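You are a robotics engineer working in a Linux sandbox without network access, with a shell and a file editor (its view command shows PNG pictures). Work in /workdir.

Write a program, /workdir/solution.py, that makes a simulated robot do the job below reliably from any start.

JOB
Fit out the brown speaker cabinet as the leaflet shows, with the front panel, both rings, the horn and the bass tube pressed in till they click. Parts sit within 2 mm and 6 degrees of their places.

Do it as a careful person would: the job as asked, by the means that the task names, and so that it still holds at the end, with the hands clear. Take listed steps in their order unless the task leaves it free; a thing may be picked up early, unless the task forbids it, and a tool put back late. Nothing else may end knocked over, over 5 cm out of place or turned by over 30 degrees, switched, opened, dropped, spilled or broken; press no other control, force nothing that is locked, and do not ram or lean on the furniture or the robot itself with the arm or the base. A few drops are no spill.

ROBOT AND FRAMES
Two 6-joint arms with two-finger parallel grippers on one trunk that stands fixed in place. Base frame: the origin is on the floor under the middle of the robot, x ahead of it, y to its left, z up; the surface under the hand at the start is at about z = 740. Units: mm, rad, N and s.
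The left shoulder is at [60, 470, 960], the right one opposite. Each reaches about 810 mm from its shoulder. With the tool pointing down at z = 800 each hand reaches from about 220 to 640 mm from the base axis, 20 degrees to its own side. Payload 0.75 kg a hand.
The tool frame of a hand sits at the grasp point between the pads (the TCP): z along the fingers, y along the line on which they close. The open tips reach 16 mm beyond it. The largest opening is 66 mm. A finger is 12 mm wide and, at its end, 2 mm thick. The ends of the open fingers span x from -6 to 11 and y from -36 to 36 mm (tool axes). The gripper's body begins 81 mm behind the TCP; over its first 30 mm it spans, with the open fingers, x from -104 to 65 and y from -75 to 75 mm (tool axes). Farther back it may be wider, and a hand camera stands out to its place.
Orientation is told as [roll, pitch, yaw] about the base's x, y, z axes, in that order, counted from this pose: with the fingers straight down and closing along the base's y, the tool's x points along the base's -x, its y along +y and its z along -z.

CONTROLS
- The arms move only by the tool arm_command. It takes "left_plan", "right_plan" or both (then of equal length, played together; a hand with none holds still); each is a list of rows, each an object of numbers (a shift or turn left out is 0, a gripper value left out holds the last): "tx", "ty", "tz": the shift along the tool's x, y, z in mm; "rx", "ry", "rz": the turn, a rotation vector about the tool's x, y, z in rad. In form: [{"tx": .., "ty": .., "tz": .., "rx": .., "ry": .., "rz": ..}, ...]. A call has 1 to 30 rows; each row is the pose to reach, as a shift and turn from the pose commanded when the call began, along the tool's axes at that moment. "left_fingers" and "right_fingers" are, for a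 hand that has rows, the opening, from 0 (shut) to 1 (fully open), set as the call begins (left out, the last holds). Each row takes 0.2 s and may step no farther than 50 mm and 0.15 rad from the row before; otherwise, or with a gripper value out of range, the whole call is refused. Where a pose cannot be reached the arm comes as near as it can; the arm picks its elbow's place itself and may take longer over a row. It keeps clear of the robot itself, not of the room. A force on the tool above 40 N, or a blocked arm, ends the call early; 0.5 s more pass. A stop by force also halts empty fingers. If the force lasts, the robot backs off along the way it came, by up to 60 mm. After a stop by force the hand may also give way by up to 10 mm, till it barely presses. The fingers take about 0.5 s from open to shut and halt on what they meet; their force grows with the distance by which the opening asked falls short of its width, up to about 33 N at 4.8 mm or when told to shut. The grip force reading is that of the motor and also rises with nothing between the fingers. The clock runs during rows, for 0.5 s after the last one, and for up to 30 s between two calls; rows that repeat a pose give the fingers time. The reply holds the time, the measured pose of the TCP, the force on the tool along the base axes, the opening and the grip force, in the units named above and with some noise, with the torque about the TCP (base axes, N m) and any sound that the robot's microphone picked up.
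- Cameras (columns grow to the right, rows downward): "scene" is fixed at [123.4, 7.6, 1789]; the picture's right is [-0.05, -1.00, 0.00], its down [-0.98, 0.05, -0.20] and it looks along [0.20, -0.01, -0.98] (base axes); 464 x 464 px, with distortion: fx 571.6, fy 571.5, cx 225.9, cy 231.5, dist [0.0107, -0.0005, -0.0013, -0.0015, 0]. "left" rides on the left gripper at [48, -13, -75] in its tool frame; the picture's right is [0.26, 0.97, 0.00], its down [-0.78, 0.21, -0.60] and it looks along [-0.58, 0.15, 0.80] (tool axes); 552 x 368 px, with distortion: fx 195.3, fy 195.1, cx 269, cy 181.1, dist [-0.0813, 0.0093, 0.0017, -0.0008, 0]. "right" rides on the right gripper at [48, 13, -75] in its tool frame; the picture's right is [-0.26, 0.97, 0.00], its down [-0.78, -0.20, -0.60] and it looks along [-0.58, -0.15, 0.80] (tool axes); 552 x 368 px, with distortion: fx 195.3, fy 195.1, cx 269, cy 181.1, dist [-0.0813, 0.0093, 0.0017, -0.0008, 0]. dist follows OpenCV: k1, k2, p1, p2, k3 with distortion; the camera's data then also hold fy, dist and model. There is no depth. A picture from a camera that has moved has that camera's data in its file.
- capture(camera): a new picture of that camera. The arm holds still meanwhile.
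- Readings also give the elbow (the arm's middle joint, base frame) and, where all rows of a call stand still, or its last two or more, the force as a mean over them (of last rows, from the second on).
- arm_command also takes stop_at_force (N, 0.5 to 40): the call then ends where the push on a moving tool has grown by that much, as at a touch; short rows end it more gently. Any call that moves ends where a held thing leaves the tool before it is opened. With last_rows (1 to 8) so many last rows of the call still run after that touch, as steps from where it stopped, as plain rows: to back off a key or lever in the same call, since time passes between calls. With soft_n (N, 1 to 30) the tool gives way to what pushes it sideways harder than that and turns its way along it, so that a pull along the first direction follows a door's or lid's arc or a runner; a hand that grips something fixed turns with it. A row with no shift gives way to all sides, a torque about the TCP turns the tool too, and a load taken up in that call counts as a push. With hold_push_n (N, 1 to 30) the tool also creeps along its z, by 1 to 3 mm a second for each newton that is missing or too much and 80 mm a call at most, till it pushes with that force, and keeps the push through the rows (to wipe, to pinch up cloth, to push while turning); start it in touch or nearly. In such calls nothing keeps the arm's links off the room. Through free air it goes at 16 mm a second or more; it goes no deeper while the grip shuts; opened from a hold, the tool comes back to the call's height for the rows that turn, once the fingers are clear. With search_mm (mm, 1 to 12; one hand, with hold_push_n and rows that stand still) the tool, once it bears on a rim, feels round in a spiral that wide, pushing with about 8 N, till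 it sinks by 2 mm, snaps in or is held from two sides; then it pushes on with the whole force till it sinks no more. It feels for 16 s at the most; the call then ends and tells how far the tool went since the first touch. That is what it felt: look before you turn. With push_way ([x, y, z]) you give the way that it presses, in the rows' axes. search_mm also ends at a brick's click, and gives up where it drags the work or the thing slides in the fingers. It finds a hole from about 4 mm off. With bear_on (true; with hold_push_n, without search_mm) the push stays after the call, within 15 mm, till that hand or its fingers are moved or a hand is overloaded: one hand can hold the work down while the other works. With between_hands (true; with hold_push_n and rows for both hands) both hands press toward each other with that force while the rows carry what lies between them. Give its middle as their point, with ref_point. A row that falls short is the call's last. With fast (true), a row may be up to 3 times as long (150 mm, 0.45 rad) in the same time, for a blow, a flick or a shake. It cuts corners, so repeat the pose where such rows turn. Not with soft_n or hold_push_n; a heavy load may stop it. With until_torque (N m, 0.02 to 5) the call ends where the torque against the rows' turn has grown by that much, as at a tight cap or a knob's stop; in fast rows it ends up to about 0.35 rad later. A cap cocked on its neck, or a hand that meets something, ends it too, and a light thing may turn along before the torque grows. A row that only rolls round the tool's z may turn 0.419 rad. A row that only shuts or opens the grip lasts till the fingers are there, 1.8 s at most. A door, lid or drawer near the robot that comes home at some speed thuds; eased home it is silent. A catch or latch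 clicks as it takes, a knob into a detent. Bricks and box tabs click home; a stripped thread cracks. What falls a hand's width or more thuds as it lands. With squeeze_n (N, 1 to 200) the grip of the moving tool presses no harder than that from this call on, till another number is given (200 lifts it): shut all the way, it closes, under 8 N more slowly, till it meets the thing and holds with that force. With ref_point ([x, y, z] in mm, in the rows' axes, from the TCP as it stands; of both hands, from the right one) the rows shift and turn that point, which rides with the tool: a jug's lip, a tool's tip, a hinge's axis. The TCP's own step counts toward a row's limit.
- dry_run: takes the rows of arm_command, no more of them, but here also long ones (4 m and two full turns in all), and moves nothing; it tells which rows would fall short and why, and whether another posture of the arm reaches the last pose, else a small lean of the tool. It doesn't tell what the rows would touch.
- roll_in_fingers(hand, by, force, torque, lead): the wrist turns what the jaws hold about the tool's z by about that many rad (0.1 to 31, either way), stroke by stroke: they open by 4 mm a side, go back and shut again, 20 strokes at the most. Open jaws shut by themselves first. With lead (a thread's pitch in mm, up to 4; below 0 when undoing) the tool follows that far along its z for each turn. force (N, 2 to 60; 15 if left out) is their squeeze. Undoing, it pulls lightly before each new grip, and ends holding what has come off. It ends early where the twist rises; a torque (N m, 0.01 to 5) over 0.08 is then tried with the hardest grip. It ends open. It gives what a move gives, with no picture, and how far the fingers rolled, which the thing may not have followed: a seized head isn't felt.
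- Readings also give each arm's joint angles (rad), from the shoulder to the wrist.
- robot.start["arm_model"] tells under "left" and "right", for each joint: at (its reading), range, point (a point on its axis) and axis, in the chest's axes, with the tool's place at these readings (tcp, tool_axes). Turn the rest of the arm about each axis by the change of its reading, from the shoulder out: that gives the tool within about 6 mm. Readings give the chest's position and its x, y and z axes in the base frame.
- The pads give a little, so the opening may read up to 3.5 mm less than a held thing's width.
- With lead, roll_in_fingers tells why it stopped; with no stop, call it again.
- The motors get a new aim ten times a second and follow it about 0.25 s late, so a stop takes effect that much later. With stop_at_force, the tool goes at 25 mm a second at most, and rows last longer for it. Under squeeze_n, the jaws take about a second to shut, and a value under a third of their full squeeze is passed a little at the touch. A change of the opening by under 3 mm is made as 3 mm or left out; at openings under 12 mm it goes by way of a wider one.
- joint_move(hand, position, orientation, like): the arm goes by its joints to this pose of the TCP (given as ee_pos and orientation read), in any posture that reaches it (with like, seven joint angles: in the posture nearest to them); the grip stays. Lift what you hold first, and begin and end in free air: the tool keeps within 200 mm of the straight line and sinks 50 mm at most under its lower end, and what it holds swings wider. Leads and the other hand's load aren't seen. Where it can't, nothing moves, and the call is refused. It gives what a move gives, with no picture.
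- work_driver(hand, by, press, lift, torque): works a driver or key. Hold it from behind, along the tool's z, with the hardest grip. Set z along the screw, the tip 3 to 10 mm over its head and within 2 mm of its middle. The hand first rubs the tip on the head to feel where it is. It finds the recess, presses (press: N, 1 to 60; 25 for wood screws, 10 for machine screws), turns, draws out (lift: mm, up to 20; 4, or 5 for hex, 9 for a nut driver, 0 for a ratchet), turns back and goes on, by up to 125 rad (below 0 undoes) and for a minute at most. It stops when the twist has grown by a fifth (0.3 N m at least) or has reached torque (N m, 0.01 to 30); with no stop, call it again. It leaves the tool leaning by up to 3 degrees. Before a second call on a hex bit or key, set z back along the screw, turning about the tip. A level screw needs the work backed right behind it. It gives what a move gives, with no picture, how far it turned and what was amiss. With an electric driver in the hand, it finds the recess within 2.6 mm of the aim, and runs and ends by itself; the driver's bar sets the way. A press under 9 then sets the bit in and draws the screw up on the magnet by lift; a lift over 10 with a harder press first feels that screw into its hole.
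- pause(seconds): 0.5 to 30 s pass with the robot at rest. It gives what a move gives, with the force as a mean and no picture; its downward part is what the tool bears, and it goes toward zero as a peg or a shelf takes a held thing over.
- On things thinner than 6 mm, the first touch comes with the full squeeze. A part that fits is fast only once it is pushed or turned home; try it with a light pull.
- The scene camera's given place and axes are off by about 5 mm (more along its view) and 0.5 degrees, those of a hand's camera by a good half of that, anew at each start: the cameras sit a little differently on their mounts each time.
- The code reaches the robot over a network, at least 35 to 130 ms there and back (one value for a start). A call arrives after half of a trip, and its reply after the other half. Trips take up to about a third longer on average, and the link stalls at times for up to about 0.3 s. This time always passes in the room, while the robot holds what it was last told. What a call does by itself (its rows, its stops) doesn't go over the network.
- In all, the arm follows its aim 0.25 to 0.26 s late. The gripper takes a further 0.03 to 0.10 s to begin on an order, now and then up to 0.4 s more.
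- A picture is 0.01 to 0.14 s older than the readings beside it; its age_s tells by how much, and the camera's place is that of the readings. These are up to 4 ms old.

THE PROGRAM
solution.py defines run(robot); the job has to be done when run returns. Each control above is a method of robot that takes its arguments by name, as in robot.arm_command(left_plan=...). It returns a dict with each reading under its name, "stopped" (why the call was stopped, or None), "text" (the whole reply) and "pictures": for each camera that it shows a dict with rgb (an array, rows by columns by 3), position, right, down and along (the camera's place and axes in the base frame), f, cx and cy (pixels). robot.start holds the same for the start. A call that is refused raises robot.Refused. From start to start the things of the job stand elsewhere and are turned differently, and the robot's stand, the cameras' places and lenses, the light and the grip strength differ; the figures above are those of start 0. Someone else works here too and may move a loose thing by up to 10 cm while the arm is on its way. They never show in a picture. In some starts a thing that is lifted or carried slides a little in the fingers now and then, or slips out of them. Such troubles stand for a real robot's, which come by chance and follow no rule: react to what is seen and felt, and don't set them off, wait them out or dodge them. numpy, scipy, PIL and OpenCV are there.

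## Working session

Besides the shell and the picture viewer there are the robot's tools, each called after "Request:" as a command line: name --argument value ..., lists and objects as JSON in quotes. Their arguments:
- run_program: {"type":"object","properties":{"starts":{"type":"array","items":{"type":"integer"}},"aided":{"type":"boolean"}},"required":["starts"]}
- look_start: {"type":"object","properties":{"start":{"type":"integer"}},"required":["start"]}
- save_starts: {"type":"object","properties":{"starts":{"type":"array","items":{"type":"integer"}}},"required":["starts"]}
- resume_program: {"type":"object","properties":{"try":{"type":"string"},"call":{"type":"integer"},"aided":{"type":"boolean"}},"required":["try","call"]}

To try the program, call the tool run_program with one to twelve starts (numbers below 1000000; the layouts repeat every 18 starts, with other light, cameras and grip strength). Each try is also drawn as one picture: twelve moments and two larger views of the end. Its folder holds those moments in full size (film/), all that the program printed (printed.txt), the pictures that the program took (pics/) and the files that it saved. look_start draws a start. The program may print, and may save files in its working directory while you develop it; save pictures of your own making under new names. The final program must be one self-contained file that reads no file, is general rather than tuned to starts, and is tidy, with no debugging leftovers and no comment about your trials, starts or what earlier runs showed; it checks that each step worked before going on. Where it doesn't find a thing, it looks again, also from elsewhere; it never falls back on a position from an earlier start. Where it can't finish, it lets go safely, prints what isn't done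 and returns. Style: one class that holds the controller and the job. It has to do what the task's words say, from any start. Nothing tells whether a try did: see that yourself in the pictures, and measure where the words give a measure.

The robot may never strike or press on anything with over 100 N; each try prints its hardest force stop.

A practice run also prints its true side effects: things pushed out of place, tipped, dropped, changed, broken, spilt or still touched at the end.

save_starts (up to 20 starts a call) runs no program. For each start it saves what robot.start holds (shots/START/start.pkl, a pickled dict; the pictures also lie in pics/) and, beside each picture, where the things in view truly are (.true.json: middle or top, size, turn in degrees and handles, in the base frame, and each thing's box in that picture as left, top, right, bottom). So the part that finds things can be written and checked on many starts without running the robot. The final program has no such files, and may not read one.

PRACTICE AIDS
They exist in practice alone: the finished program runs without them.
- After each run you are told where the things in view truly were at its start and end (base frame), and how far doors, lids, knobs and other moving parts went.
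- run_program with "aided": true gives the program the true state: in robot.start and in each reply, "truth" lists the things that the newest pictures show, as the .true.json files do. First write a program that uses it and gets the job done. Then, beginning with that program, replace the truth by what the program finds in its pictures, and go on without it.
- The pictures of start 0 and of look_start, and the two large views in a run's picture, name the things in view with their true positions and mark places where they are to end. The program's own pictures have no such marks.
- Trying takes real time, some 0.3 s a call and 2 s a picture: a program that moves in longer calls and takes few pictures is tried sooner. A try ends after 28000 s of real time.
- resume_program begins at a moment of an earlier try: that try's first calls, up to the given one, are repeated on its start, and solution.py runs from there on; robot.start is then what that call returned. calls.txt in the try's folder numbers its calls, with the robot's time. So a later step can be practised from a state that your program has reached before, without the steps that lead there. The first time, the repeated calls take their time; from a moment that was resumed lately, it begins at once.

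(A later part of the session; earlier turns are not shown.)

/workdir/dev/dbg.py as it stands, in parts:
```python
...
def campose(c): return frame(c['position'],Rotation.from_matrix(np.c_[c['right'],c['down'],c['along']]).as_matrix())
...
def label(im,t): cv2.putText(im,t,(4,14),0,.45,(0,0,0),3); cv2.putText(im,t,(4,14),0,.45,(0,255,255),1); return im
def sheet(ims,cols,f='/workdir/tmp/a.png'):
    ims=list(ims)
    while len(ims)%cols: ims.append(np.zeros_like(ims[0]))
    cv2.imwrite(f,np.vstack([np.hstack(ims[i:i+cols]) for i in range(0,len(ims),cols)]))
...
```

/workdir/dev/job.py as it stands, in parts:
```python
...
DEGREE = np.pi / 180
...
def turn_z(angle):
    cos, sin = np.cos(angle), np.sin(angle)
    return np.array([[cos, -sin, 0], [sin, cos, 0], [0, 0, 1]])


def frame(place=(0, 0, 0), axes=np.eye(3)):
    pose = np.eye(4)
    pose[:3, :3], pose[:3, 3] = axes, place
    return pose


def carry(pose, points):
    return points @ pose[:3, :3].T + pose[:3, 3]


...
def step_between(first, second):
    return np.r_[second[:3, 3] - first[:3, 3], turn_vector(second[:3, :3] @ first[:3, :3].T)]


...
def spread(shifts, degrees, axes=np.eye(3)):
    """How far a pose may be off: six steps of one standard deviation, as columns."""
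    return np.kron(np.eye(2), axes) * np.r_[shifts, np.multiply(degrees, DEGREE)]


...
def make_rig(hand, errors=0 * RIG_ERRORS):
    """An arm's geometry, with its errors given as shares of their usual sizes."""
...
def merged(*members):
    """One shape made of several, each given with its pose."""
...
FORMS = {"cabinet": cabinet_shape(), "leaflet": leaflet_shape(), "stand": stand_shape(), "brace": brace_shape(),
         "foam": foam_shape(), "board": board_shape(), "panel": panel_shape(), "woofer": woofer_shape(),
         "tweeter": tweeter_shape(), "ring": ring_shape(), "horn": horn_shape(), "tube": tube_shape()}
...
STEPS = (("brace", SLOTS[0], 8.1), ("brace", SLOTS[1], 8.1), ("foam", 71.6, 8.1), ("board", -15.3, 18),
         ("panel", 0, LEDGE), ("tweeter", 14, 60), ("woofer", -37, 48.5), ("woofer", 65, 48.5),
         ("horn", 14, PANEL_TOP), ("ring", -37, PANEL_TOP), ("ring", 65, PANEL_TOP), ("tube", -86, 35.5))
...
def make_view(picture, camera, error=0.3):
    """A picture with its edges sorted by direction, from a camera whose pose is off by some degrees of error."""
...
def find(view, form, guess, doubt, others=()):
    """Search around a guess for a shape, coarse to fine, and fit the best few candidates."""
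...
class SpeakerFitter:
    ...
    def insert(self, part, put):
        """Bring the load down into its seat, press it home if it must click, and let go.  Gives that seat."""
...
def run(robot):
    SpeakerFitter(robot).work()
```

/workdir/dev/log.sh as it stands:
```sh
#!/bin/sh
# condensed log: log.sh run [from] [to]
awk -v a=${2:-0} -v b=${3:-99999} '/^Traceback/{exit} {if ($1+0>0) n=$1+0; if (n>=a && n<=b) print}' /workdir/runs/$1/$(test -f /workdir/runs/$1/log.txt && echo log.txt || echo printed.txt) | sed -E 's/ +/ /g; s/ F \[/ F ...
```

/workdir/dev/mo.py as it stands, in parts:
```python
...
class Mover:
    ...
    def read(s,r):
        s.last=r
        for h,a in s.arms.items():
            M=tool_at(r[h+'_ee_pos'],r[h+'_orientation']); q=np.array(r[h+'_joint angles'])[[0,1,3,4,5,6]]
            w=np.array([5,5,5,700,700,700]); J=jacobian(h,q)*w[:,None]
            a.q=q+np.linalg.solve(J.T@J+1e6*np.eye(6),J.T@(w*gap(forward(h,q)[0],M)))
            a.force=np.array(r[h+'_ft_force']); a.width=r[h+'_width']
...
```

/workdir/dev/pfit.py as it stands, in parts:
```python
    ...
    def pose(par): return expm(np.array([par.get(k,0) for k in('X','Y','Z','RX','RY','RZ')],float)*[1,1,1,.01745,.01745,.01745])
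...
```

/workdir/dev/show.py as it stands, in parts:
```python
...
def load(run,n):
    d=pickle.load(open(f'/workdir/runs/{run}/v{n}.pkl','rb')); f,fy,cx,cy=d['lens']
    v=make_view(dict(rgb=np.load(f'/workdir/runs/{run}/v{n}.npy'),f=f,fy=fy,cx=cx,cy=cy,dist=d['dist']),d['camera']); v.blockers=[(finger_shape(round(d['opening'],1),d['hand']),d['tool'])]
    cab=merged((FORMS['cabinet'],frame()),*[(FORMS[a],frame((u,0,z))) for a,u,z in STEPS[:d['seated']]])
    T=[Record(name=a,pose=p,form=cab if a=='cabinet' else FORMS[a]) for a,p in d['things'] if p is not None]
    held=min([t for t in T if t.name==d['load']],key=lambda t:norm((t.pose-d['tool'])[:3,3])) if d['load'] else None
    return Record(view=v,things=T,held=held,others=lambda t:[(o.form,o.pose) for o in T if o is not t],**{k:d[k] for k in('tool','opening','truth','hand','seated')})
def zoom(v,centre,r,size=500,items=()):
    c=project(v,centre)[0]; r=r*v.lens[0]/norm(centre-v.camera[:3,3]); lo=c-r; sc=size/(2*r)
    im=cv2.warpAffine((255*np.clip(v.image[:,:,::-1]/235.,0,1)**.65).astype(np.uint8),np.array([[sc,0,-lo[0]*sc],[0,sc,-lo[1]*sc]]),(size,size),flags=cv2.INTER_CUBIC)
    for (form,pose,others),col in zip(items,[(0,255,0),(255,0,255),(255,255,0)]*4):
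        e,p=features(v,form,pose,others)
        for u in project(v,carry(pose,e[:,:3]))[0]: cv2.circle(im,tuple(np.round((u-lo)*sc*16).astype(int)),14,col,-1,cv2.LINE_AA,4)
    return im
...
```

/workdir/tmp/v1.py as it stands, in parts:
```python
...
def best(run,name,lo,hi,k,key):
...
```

View /workdir/tmp/a.png

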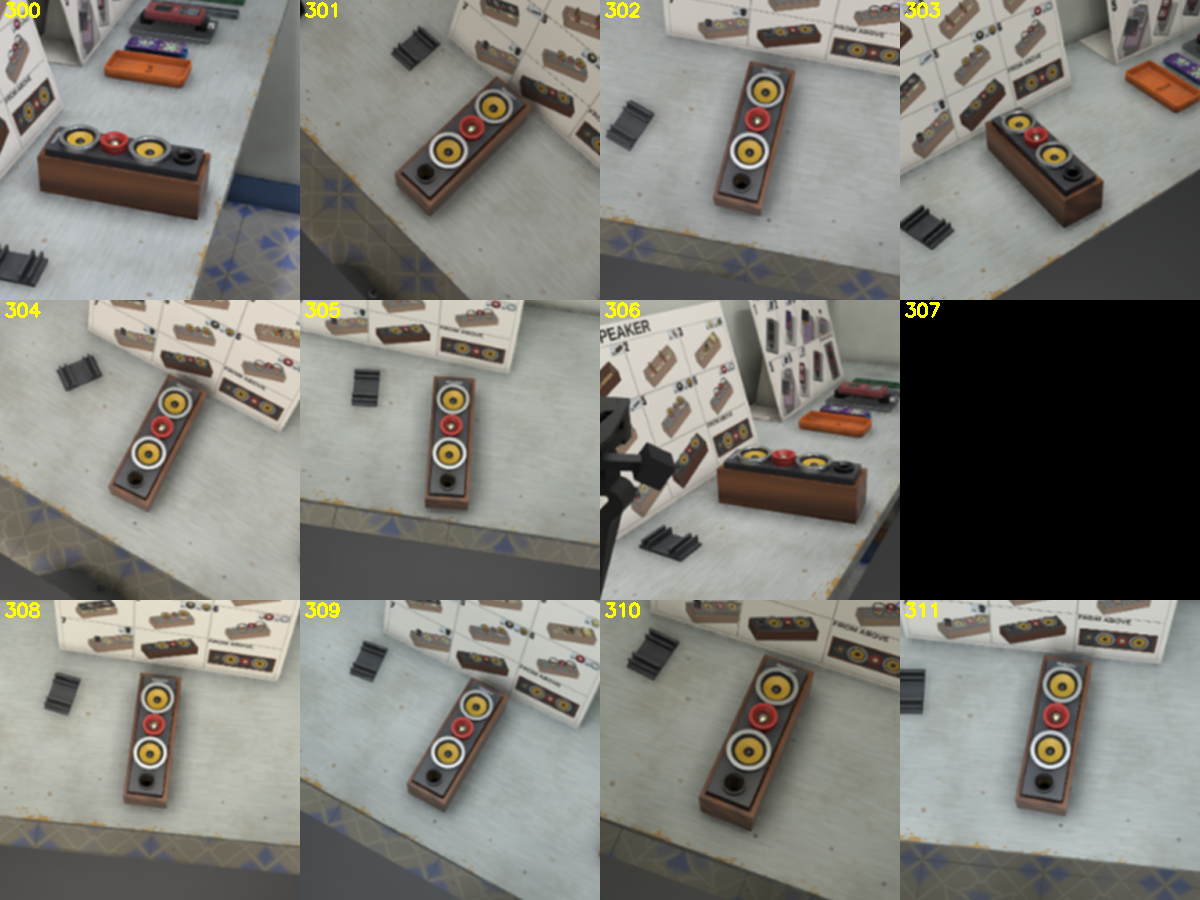

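```bash
cd /workdir; cat > dev/post.py <<'E'
"""post.py RUN...: measure, in the pictures an unaided try took, the inner parts against the cabinet. Draws the best views."""
from dbg import *
import sys,re
from multiprocessing import Pool
from PIL import Image
INNER=STEPS[:4]
def views(run):
    for f in sorted(glob.glob(f'/workdir/runs/{run}/pics/*.json')):
        n,h=re.findall(r'(\d+)_(\w+)\.json',f)[0]
        if h=='scene' or int(n)==0: continue
        c=json.load(open(f)); c['rgb']=np.array(Image.open(f[:-4]+'png').convert('RGB')); yield int(n),h,c
def one(a):
    run,(x,y,yaw)=a; C=frame([x,y,740],turn_z((yaw+90)*DEGREE)); res=[[] for _ in INNER]; best=(0,None); last=None
    full=merged((FORMS['cabinet'],frame()),*[(FORMS[a],frame((u,0,z))) for a,u,z in INNER])
    done=merged((full,frame()),*[(FORMS[a],frame((u,0,z))) for a,u,z in STEPS[4:11]])
    for n,h,c in views(run):
        cam=campose(c); away=norm(cam[:2,3]-C[:2,3])
        if away>190 or cam[2,3]>1010: continue
        v=make_view(c,cam); mount=make_rig(h).mount; tool=cam@inv(mount)
        if n>480:
            f=find(v,done,C,spread([8,8,6],[2.5,2.5,2.5]))
            if f and f.quality>.45 and f.count>500: last=(n,v,f.pose)
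        if not 150<n<480: continue
        f=find(v,full,C,spread([8,8,6],[2.5,2.5,2.5]))
        if not f or f.quality<.45: continue
        P=f.pose; ok=0
        for k,(name,u,z) in enumerate(INNER):
            rest=merged((FORMS['cabinet'],frame()),*[(FORMS[a],frame((u_,0,z_))) for j,(a,u_,z_) in enumerate(INNER) if j!=k])
            g=find(v,rest,P,spread([1,1,1],[.4,.4,.4]))
            if not g: continue
            home=g.pose@frame((u,0,z)); p=find(v,FORMS[name],home,spread([2.5,2.5,.5],[.5,.5,4],g.pose[:3,:3]),[(rest,g.pose)])
            if p and p.quality>.62 and p.count>25:
                m=frame((FORMS[name].low+FORMS[name].high)/2); s=step_between(frame((u,0,z))@m,inv(g.pose)@p.pose@m); res[k].append((n,s)); ok+=p.quality*(2 if k>1 else 1)
        if ok>best[0]: best=(ok,(n,v,P))
    from show import zoom
    out=run[4:]
    for (name,u,z),r in zip(INNER,res):
        if name=='foam' and res[3]: r=[x for x in r if x[0]>=res[3][0][0]-25] or r[-1:]
        s=np.median([x[1] for x in r],axis=0) if r else None
        out+=f' | {name} '+(f'n{len(r)} {s[0]:.1f} {s[1]:.1f} {s[5]/DEGREE:.0f}°' if r else '--')
    ims=[label(zoom(b[1],carry(b[2],np.array([0,0,40.])),135,250),f'{run[9:]} {b[0]}') if b else np.zeros((250,250,3),np.uint8) for b in (best[1],last)]
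    return out,np.hstack(ims)
if __name__=='__main__':
    jobs=[(a.split(':')[0],[float(x) for x in a.split(':')[1].split(',')]) for a in sys.argv[1:]]
    with Pool(2) as p: R=p.map(one,jobs,1)
    for o,_ in R: print(o)
    sheet([i for _,i in R],3)
E
cd dev; export OMP_NUM_THREADS=1; time python3 post.py 059_start300:482,-107,-88 059_start301:453,-52,-89 059_start302:409,-87,-93 059_start303:393,-104,-92 059_start304:480,-49,-87 059_start305:377,-94,-85 059_start306:386,10,-84 059_start307:405,-157,-94 059_start308:401,-48,-91 059_start309:426,-6,-91 059_start310:409,-143,-93 059_start311:521,-60,-94
```

```text
start300 | brace n3 0.0 -0.4 -0° | brace n5 0.4 0.4 0° | foam n1 1.2 -0.2 0° | board n1 -0.4 -0.1 0°
start301 | brace n2 -0.2 -0.1 0° | brace n4 0.0 0.3 -0° | foam n3 0.1 1.7 0° | board --
start302 | brace n4 -0.2 0.2 -0° | brace n4 0.3 -0.1 -0° | foam n4 0.4 -0.3 -1° | board --
start303 | brace n2 -0.1 0.1 0° | brace n1 0.6 0.1 -0° | foam n2 -0.8 -0.6 -0° | board n1 -0.1 -0.6 -0°
start304 | brace n6 0.1 0.4 0° | brace n3 -0.2 -1.2 -0° | foam n2 0.6 0.6 -0° | board n1 0.8 0.5 1°
start305 | brace n3 -0.1 -0.1 1° | brace n3 0.1 0.8 0° | foam n3 -0.4 -0.1 1° | board n1 -0.2 -0.3 -1°
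start306 | brace n2 0.6 -0.1 -0° | brace n1 -0.4 -0.6 -0° | foam n1 0.6 -0.3 1° | board n1 -0.2 0.6 -1°
start307 | brace n3 0.3 0.2 1° | brace n3 -0.4 0.4 -0° | foam n1 -0.5 0.1 -0° | board n1 0.1 0.5 0°
start308 | brace n3 -0.2 -0.4 0° | brace n4 0.4 0.3 -0° | foam n3 -0.2 -0.7 0° | board n2 -0.2 -0.4 -0°
start309 | brace n7 0.6 -0.2 0° | brace n6 0.2 0.2 -0° | foam n1 1.3 -0.8 -0° | board n1 -0.2 0.1 1°
start310 | brace n2 0.9 0.7 0° | brace n3 -0.5 -0.2 0° | foam n1 0.4 0.6 -0° | board n1 0.7 -0.1 -0°
start311 | brace n3 0.2 0.4 0° | brace n5 0.2 0.0 -0° | foam n1 -0.1 -0.7 -0° | board n1 -0.5 0.5 0°
real	5m8.496s
user	9m2.294s
sys	0m34.893s
```

View /workdir/tmp/a.png

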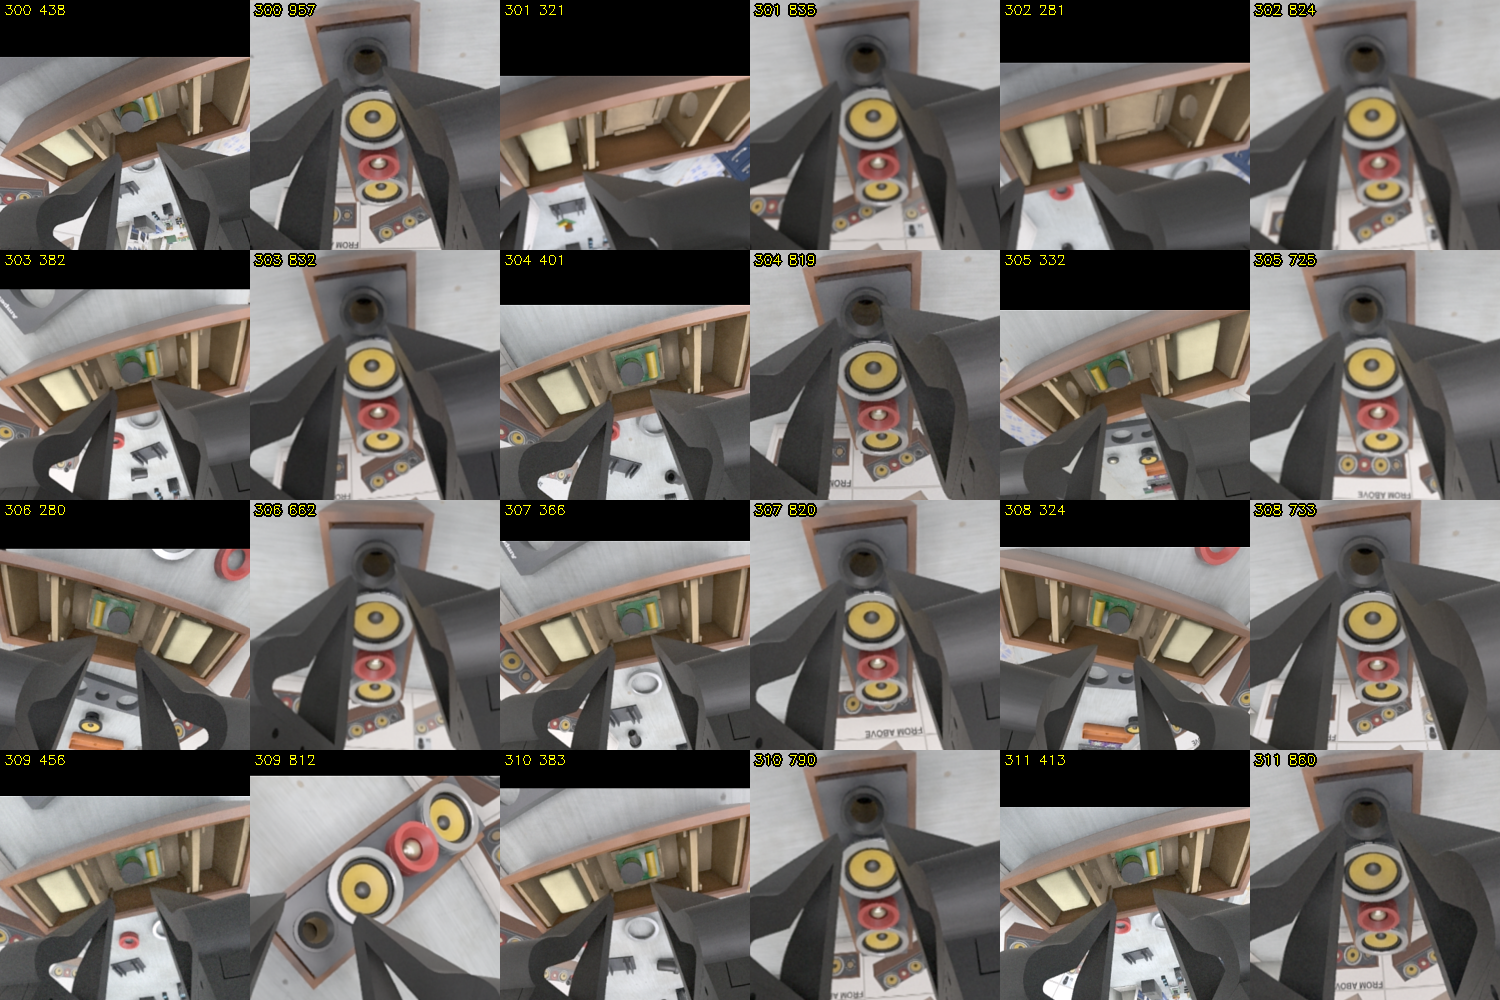

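```bash
cd /workdir/dev; cat > ../tmp/p2.py <<'E'
import sys; sys.path.insert(0,'/workdir/dev')
from post import *
from show import zoom
ims=[]
for run,(x,y,yaw),lo,hi in (('059_start301',(454,-51,-89.5),290,420),('059_start302',(409,-88,-93),255,400)):
    C=frame([x,y,740],turn_z((yaw+90)*DEGREE))
    for n,h,c in views(run):
        cam=campose(c)
        if not lo<n<hi or norm(cam[:2,3]-C[:2,3])>190: continue
        v=make_view(c,cam); base=merged((FORMS['cabinet'],frame()),*[(FORMS[a],frame((u,0,z))) for a,u,z in INNER[:2]])
        fs=[find(v,base,C,spread([s,s,s*.7],[a]*3)) for s,a in((4,1.5),(8,2.5),(12,4))]; f=max(filter(None,fs),key=lambda f:f.quality,default=None)
        if not f: continue
        o=f'{run[9:]} {n} {h} cab q{f.quality:.2f}'
        for name,u,z in INNER[2:]:
            p=find(v,FORMS[name],f.pose@frame((u,0,z)),spread([2.5,2.5,.5],[.5,.5,4],f.pose[:3,:3]),[(base,f.pose)])
            if p and p.quality>.55:
                m=frame((FORMS[name].low+FORMS[name].high)/2); s=step_between(frame((u,0,z))@m,inv(f.pose)@p.pose@m); o+=f' | {name} q{p.quality:.2f} n{p.count} {s[0]:.1f} {s[1]:.1f} {s[5]/DEGREE:.0f}°'
                if name=='board' and f.quality>.5: ims.append(label(zoom(v,carry(f.pose,np.array([0,0,40.])),110,330),f'{run[9:]} {n}'))
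        print(o)
sheet(ims[-6:],3)
E
OMP_NUM_THREADS=1 python3 ../tmp/p2.py
```

```text
301 300 right cab q0.30
301 308 right cab q0.30
301 314 right cab q0.34
301 321 right cab q0.63 | foam q0.97 n60 0.2 1.7 1°
301 325 right cab q0.51 | foam q0.57 n99 0.5 2.1 0°
301 343 right cab q0.62 | foam q0.63 n104 0.4 1.9 -0°
301 346 right cab q0.47 | foam q0.67 n109 -0.1 1.5 0°
301 361 right cab q0.54 | foam q0.68 n87 -0.7 -0.4 0°
301 383 left cab q0.61 | foam q0.87 n67 -0.5 -0.4 0°
301 394 left cab q0.19
301 405 left cab q0.19
301 415 left cab q0.54 | foam q0.89 n64 -0.1 -0.6 0° | board q0.74 n105 -0.4 0.6 -1°
302 257 right cab q0.69
302 261 right cab q0.60
302 274 right cab q0.34
302 281 right cab q0.57 | foam q0.82 n73 0.4 0.0 -1°
302 306 right cab q0.60 | foam q0.67 n95 0.2 -0.2 -1°
302 317 right cab q0.31 | foam q0.71 n64 0.1 -0.3 -1°
302 327 right cab q0.60 | foam q0.75 n79 0.4 -0.3 -1° | board q0.56 n123 -0.6 -0.6 1°
302 333 right cab q0.17
302 335 right cab q0.15
302 346 right cab q0.10
302 348 right cab q0.19
302 355 left cab q0.58 | foam q0.96 n61 0.3 -0.4 -1°
302 357 left cab q0.24 | board q0.64 n116 -0.1 -0.5 -0°
302 363 right cab q0.11
302 367 right cab q0.12
302 375 right cab q0.12
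302 380 right cab q0.14
```

```bash
cd /workdir; for r in 058_start167 058_start170 058_start171 058_start175; do echo == $r; sh dev/log.sh $r | grep -B3 -A5 "slipped out" | grep -v STATE | cut -c1-140; done; echo; sh dev/log.sh 058_start176 | grep -B12 -A14 "tube catches" | cut -c1-150
```

```text
== 058_start167
333 shut w22.7 29.0
335 load q65/69/69/66/46/48/37/29 [-0.3 0.1 0][0 -0.7 0.2] w22.7 T[427 140 771] y-65 t1 z[759, 782]
[336] stopped in row 6 (left hand): the held thing left the tool; the commanded pose is now the measured one stopped in row 6 (left hand): t
Trying again: the board has slipped out of the fingers.
342 seek board 2 [398.1 168.3 23.1]
342 plan board 10.3 left w23 tilt 6 drop 0 relay [370 -20.6] (1s)
356 lower left -0.2 calls 3 miss [0 -0.2 0.2][0 0.2 -0.1] F[1.1 -0.2 1]
357 shut w22.7 28.8
== 058_start170
365 lower left -0.7 calls 3 miss [1.1 -1.1 0.7][-0.3 -0.4 -0.2] F[-4.2 3.7 1.9]
366 shut w22.4 32.7
[367] stopped in row 6 (left hand): the held thing left the tool; the commanded pose is now the measured one stopped in row 6 (left hand): t
Trying again: the board has slipped out of the fingers.
373 seek board 2 [419.1 18.1 -128.3]
373 plan board 8.7 left w23 tilt 6 drop 0 relay [334.4 52] (1s)
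385 lower left -0.5 calls 3 miss [0.1 -0.3 0.5][0 -0.1 0.1] F[-1.6 1.5 1.4]
386 shut w22.4 33.0
== 058_start171
467 shut w30.2 32.3
469 load q77/76 [-0.3 0 -0.2][0.1 -0.5 0] w30.2 T[438 -401 779] y-97 t1 z[767, 791]
[470] stopped in row 6 (right hand): the held thing left the tool; the commanded pose is now the measured one stopped in row 6 (right hand):
Trying again: the tweeter has slipped out of the fingers.
479 seek tweeter 3 [440.2 -394.5 -33.8]
479 plan tweeter 5.2 right w32 tilt 6 drop 7 seat (2s)
492 lower left 0.4 calls 4 miss [0.9 -0.1 -0.4][0.3 -0.1 0.1] F[-1 -0.7 1.5]
493 shut w30.4 32.4
--
554 lower left 0.4 calls 3 miss [0.8 0.5 -0.4][0.1 0 0.1] F[-0.8 0.3 0.6]
555 shut w50.6 32.1
[556] stopped in row 5 (right hand): the held thing left the tool; the commanded pose is now the measured one stopped in row 5 (right hand):
Trying again: the woofer has slipped out of the fingers.
562 seek woofer 2 [499.6 -395.2 1.7]
562 plan woofer 5.6 right w52 tilt 6 drop 8 seat (2s)
562 plan woofer 5.6 right w52 tilt 6 drop 8 seat (2s)
576 lower left -1.4 calls 3 miss [1.8 -0.3 1.4][-0.4 -0.4 0] F[-1.3 0.5 0.6]
== 058_start175
406 shut w30.4 28.9
408 load q69/72 [-0.9 0 -0.4][-0.1 0.3 0] w30.4 T[391 -238 780] y-113 t1 z[768, 792]
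[409] stopped in row 7 (right hand): the held thing left the tool; the commanded pose is now the measured one heard: thud | stopped in row 7
Trying again: the tweeter has slipped out of the fingers.
421 seek tweeter 3 False
421 perched tweeter 3 [408 -249.8 748.6 56] T[394 -244 756] y-129 t57 z[731, 781]
421 plan tweeter 8.6 right w32 tilt 12 drop 7 seat (3s)
436 lower left -0.4 calls 3 miss [1.4 1.6 0.4][0.5 -0.1 0.4] F[-1.6 -1 1.7]

661 plan tube 3 right w32 tilt 0 drop 7 seat (1s)
667 sight tube q0.74 n137 [-0.7 -1.6 -1][-0.4 0.2 0] T[291 -3 762] y-24 t0 z[740, 784]
678 lower left -0.7 calls 4 miss [0.2 -0.3 0.7][0.2 0 -0.2] F[0.1 0.1 0.9]
679 shut w30.8 28.9
681 load q56/57/58/47/22/32/20/33 [-0.3 0 0][0 0 0] w30.8 T[291 -3 784] y-24 t0 z[761, 806]
683 load q60/62/60/40/32/29/25/32 [-0.1 0 0.1][0.1 0.4 0] w30.8 T[323 -83 869] y-79 t1 z[846, 891]
687 sight cabinet q0.64 n768 [0.6 1 1.7][0.4 -0.1 0] T[409 -89 771] y-92 t0 z[740, 802]
687 load q66/67/66/65/32/31/22/29 [0 0 0.1][0 0.6 0] w30.8 T[323 -85 845] y-79 t0 z[823, 867]
691 lined up 7 [-0.3 -0.7 -0.4][0.2 0.2 0] F[0.6 -0.3 0.2]
695 lower left 26.5 calls 4 miss [-0.6 -0.5 -26.5][-0.1 0.5 0.1] F[-3.8 -3.9 15.4]
700 lower left 26.4 calls 3 miss [-0.6 -0.5 -26.4][-0.1 0.5 0.1] F[-1.6 -3.6 15]
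706 lower left 26.4 calls 3 miss [0 -0.2 -26.4][-0.3 -0.1 0.1] F[-4.2 -4.8 15.3]
Trying again: the tube catches on its way in.
708 plan tube 3.8 right w32 tilt 0 drop 7 seat (0s)
710 sight cabinet q0.65 n687 [-0.6 -1.1 -1.6][-0.3 0.1 0] T[409 -88 771] y-92 t0 z[740, 802]
710 load q61/62/64/60/28/40/23/29 [-0.1 0 0][0 0.4 0] w30.8 T[325 -83 869] y-79 t2 z[846, 891]
715 load q61/61/50/61/30/31/21/26 [-0.1 0 -0.1][0 0.4 0] w30.8 T[324 -85 846] y-79 t1 z[824, 868]
718 lined up 7 [0.3 0.6 0.2][0.1 -0.2 -0.1] F[0.8 0.3 2.6]
728 lower left -0.2 calls 10 miss [-0.1 0.3 0.2][-0.1 -0.1 0] F[-0.5 -0.5 1.1]
731 seated q63/66/72/71 [0.5 0.8 0.6][-0.1 -0.2 0] T[323 -85 799] y-79 t0 z[777, 821]
731 push
744 lower left 1.8 calls 5 miss [-0.7 1 -1.8][0.1 0.2 0] F[-2.5 -3.1 13.1]
[746] heard: snap
747 press True [-0.5 -0.6 -0.8][-0.2 0.1 0] [-1.1 -1 12.1]z836 [-0.6 0.2 16.1]z835.2 [-0.5 -1 1.8]z835.3
749 STATE end
751 pictures 116 MB 440
```

```bash
cd /workdir && ls -la solution.py dev/job.py dev/fallback2.py && cmp solution.py dev/job.py && cmp solution.py dev/fallback2.py && echo same && python3 -c "import ast,sys; t=ast.parse(open('solution.py').read()); print([ (type(n).__name__, getattr(n,'name',None)) for n in t.body if isinstance(n,(ast.ClassDef,ast.FunctionDef))])" && wc -l solution.py && grep -nE "open\(|truth|pickle|imwrite|\.save\(|start [0-9]|run [0-9]|TODO|debug" solution.py | head -20; ls | head -40
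```

```text
-rw-r--r-- 1 agent agent 104546 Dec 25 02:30 dev/fallback2.py
-rw-r--r-- 1 agent agent 104546 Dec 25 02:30 dev/job.py
-rw-r--r-- 1 agent agent 104546 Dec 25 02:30 solution.py
same
[('FunctionDef', 'unit'), ('FunctionDef', 'turn'), ('FunctionDef', 'turn_vector'), ('FunctionDef', 'turn_y'), ('FunctionDef', 'turn_z'), ('FunctionDef', 'frame'), ('FunctionDef', 'carry'), ('FunctionDef', 'shifted'), ('FunctionDef', 'nudged'), ('FunctionDef', 'step_between'), ('FunctionDef', 'heading'), ('FunctionDef', 'levelled'), ('FunctionDef', 'around'), ('FunctionDef', 'spread'), ('FunctionDef', 'make_rig'), ('FunctionDef', 'chain'), ('FunctionDef', 'forward'), ('FunctionDef', 'jacobian'), ('FunctionDef', 'inverse'), ('FunctionDef', 'joint_margin'), ('FunctionDef', 'drawn_in'), ('FunctionDef', 'eased'), ('FunctionDef', 'straight_path'), ('FunctionDef', 'joint_path'), ('FunctionDef', 'block'), ('FunctionDef', 'round_points'), ('FunctionDef', 'drum'), ('FunctionDef', 'cone'), ('FunctionDef', 'revolved'), ('FunctionDef', 'collar'), ('FunctionDef', 'line'), ('FunctionDef', 'rectangle'), ('FunctionDef', 'uprights'), ('FunctionDef', 'box_edges'), ('FunctionDef', 'carry_edge'), ('FunctionDef', 'dots'), ('FunctionDef', 'bands'), ('FunctionDef', 'circle'), ('FunctionDef', 'rod'), ('FunctionDef', 'shape'), ('FunctionDef', 'merged'), ('FunctionDef', 'squashed'), ('FunctionDef', 'on_table'), ('FunctionDef', 'footprint'), ('FunctionDef', 'distance'), ('FunctionDef', 'gap'), ('FunctionDef', 'hidden'), ('FunctionDef', 'outline'), ('FunctionDef', 'finger_shape'), ('FunctionDef', 'hand_shape'), ('FunctionDef', 'hand_points'), ('FunctionDef', 'cabinet_shape'), ('FunctionDef', 'leaflet_shape'), ('FunctionDef', 'stand_shape'), ('FunctionDef', 'brace_shape'), ('FunctionDef', 'foam_shape'), ('FunctionDef',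 'board_shape'), ('FunctionDef', 'panel_shape'), ('FunctionDef', 'woofer_shape'), ('FunctionDef', 'tweeter_shape'), ('FunctionDef', 'ring_shape'), ('FunctionDef', 'horn_shape'), ('FunctionDef', 'tube_shape'), ('FunctionDef', 'tipped'), ('FunctionDef', 'thing'), ('FunctionDef', 'grasps'), ('FunctionDef', 'rescues'), ('FunctionDef', 'alike'), ('FunctionDef', 'strain'), ('FunctionDef', 'make_view'), ('FunctionDef', 'shaded'), ('FunctionDef', 'project'), ('FunctionDef', 'project_edges'), ('FunctionDef', 'unhidden'), ('FunctionDef', 'in_sight'), ('FunctionDef', 'features'), ('FunctionDef', 'likeness'), ('FunctionDef', 'lookup'), ('FunctionDef', 'colour_match'), ('FunctionDef', 'edge_match'), ('FunctionDef', 'edge_offsets'), ('FunctionDef', 'fit'), ('FunctionDef', 'thinned'), ('FunctionDef', 'find'), ('FunctionDef', 'likely_places'), ('FunctionDef', 'search'), ('FunctionDef', 'spin_free'), ('FunctionDef', 'loose_doubt'), ('FunctionDef', 'resting_doubt'), ('FunctionDef', 'find_simplest'), ('FunctionDef', 'find_in_all'), ('FunctionDef', 'table_edge'), ('FunctionDef', 'corrected'), ('FunctionDef', 'expected'), ('FunctionDef', 'sensitivity'), ('FunctionDef', 'root'), ('FunctionDef', 'most_telling'), ('FunctionDef', 'label_end'), ('FunctionDef', 'solve_calibration'), ('ClassDef', 'Trouble'), ('ClassDef', 'SpeakerFitter'), ('FunctionDef', 'run')]
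2021 solution.py
dev
pics
runs
shots
solution.py
src
src_bak_0130
src_bak_2045
src_bak_2340
start0
tmp
```

```bash
cd /workdir && sed -n 1,80p solution.py; ls -d */059* 2>/dev/null | head -20
```

```text
"""Fit out the slim speaker cabinet as its leaflet shows.

Every thing is known by its shape.  The hand cameras find it by laying that shape's
edges and colours over the picture, and the cabinet and the fingertips serve as the
marks against which the arms are calibrated.  A part goes to its place in one carry
where an arm can do that, else by way of a free spot on the table.  One that falls is
searched for, and turned upright between the hands if it has tumbled.

Lengths are in mm and angles in rad; a pose is a 4 x 4 matrix.
"""
import re
from functools import cache
from itertools import islice, product
from types import SimpleNamespace as Record

import cv2
import numpy as np
from numpy.linalg import inv, norm
from scipy.optimize import least_squares
from scipy.spatial import ConvexHull, KDTree
from scipy.spatial.transform import Rotation

# ---------------------------------------------------------------- poses

X, Y, Z = np.eye(3)
DEGREE = np.pi / 180
TABLE = 740.0
CLUTTER = 40.0
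AMPLE = 25.0
WORKPLACE = (220, 720), (-540, 420)


def unit(vector):
    return vector / norm(vector, axis=-1, keepdims=True)


def turn(vector):
    return Rotation.from_rotvec(vector).as_matrix()


def turn_vector(axes):
    return Rotation.from_matrix(axes).as_rotvec()


def turn_y(angle):
    cos, sin = np.cos(angle), np.sin(angle)
    return np.array([[cos, 0, sin], [0, 1, 0], [-sin, 0, cos]])


def turn_z(angle):
    cos, sin = np.cos(angle), np.sin(angle)
    return np.array([[cos, -sin, 0], [sin, cos, 0], [0, 0, 1]])


def frame(place=(0, 0, 0), axes=np.eye(3)):
    pose = np.eye(4)
    pose[:3, :3], pose[:3, 3] = axes, place
    return pose


def carry(pose, points):
    return points @ pose[:3, :3].T + pose[:3, 3]


def shifted(pose, shift):
    return frame(pose[:3, 3] + shift, pose[:3, :3])


def nudged(pose, step):
    """The pose after a step: a shift, and a turn about its own origin."""
    return frame(pose[:3, 3] + step[:3], turn(step[3:]) @ pose[:3, :3])


def step_between(first, second):
    return np.r_[second[:3, 3] - first[:3, 3], turn_vector(second[:3, :3] @ first[:3, :3].T)]


def heading(pose):
    return np.arctan2(pose[1, 0], pose[0, 0])

runs/059_start300
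runs/059_start301
runs/059_start302
runs/059_start303
runs/059_start304
runs/059_start305
runs/059_start306
runs/059_start307
runs/059_start308
runs/059_start309
runs/059_start310
runs/059_start311
```

```bash
cd /workdir && for d in runs/059_start3*; do echo "== $d"; cat $d/printed.txt | cut -c1-150 | head -14; done
```

```text
== runs/059_start300
Trying again: the brace has slid in the fingers.
Trying again: the tube has slid in the fingers.
Trying again: the tube catches on its way in.
Trying again: the tube catches on its way in.
The cabinet is fitted out.
== runs/059_start301
Trying again: the foam wasn't where it had been seen.
The cabinet is fitted out.
== runs/059_start302
Trying again: the foam has slid in the fingers.
Trying again: the cabinet wasn't where it had been seen.
Trying again: the tweeter has slid in the fingers.
Trying again: the ring has slipped out of the fingers.
The cabinet is fitted out.
== runs/059_start303
Trying again: the tweeter has slipped out of the fingers.
Trying again: the fingers missed the woofer.
Trying again: the woofer wasn't where it had been seen.
The cabinet is fitted out.
== runs/059_start304
Trying again: the left arm was stopped on its way.
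The cabinet is fitted out.
== runs/059_start305
Trying again: the board has slid in the fingers.
Trying again: the fingers don't get down beside the horn.
The cabinet is fitted out.
== runs/059_start306
Trying again: the woofer wasn't where it had been seen.
The cabinet is fitted out.
== runs/059_start307
Trying again: the foam has slid in the fingers.
The cabinet is fitted out.
== runs/059_start308
Trying again: the panel wasn't where it had been seen.
The cabinet is fitted out.
== runs/059_start309
Trying again: the brace has slid in the fingers.
Trying again: the board has slid in the fingers.
The cabinet is fitted out.
== runs/059_start310
Trying again: the foam wasn't where it had been seen.
Trying again: the woofer has slipped out of the fingers.
Trying again: the tube has slid in the fingers.
The cabinet is fitted out.
== runs/059_start311
Trying again: the foam wasn't where it had been seen.
The cabinet is fitted out.
```

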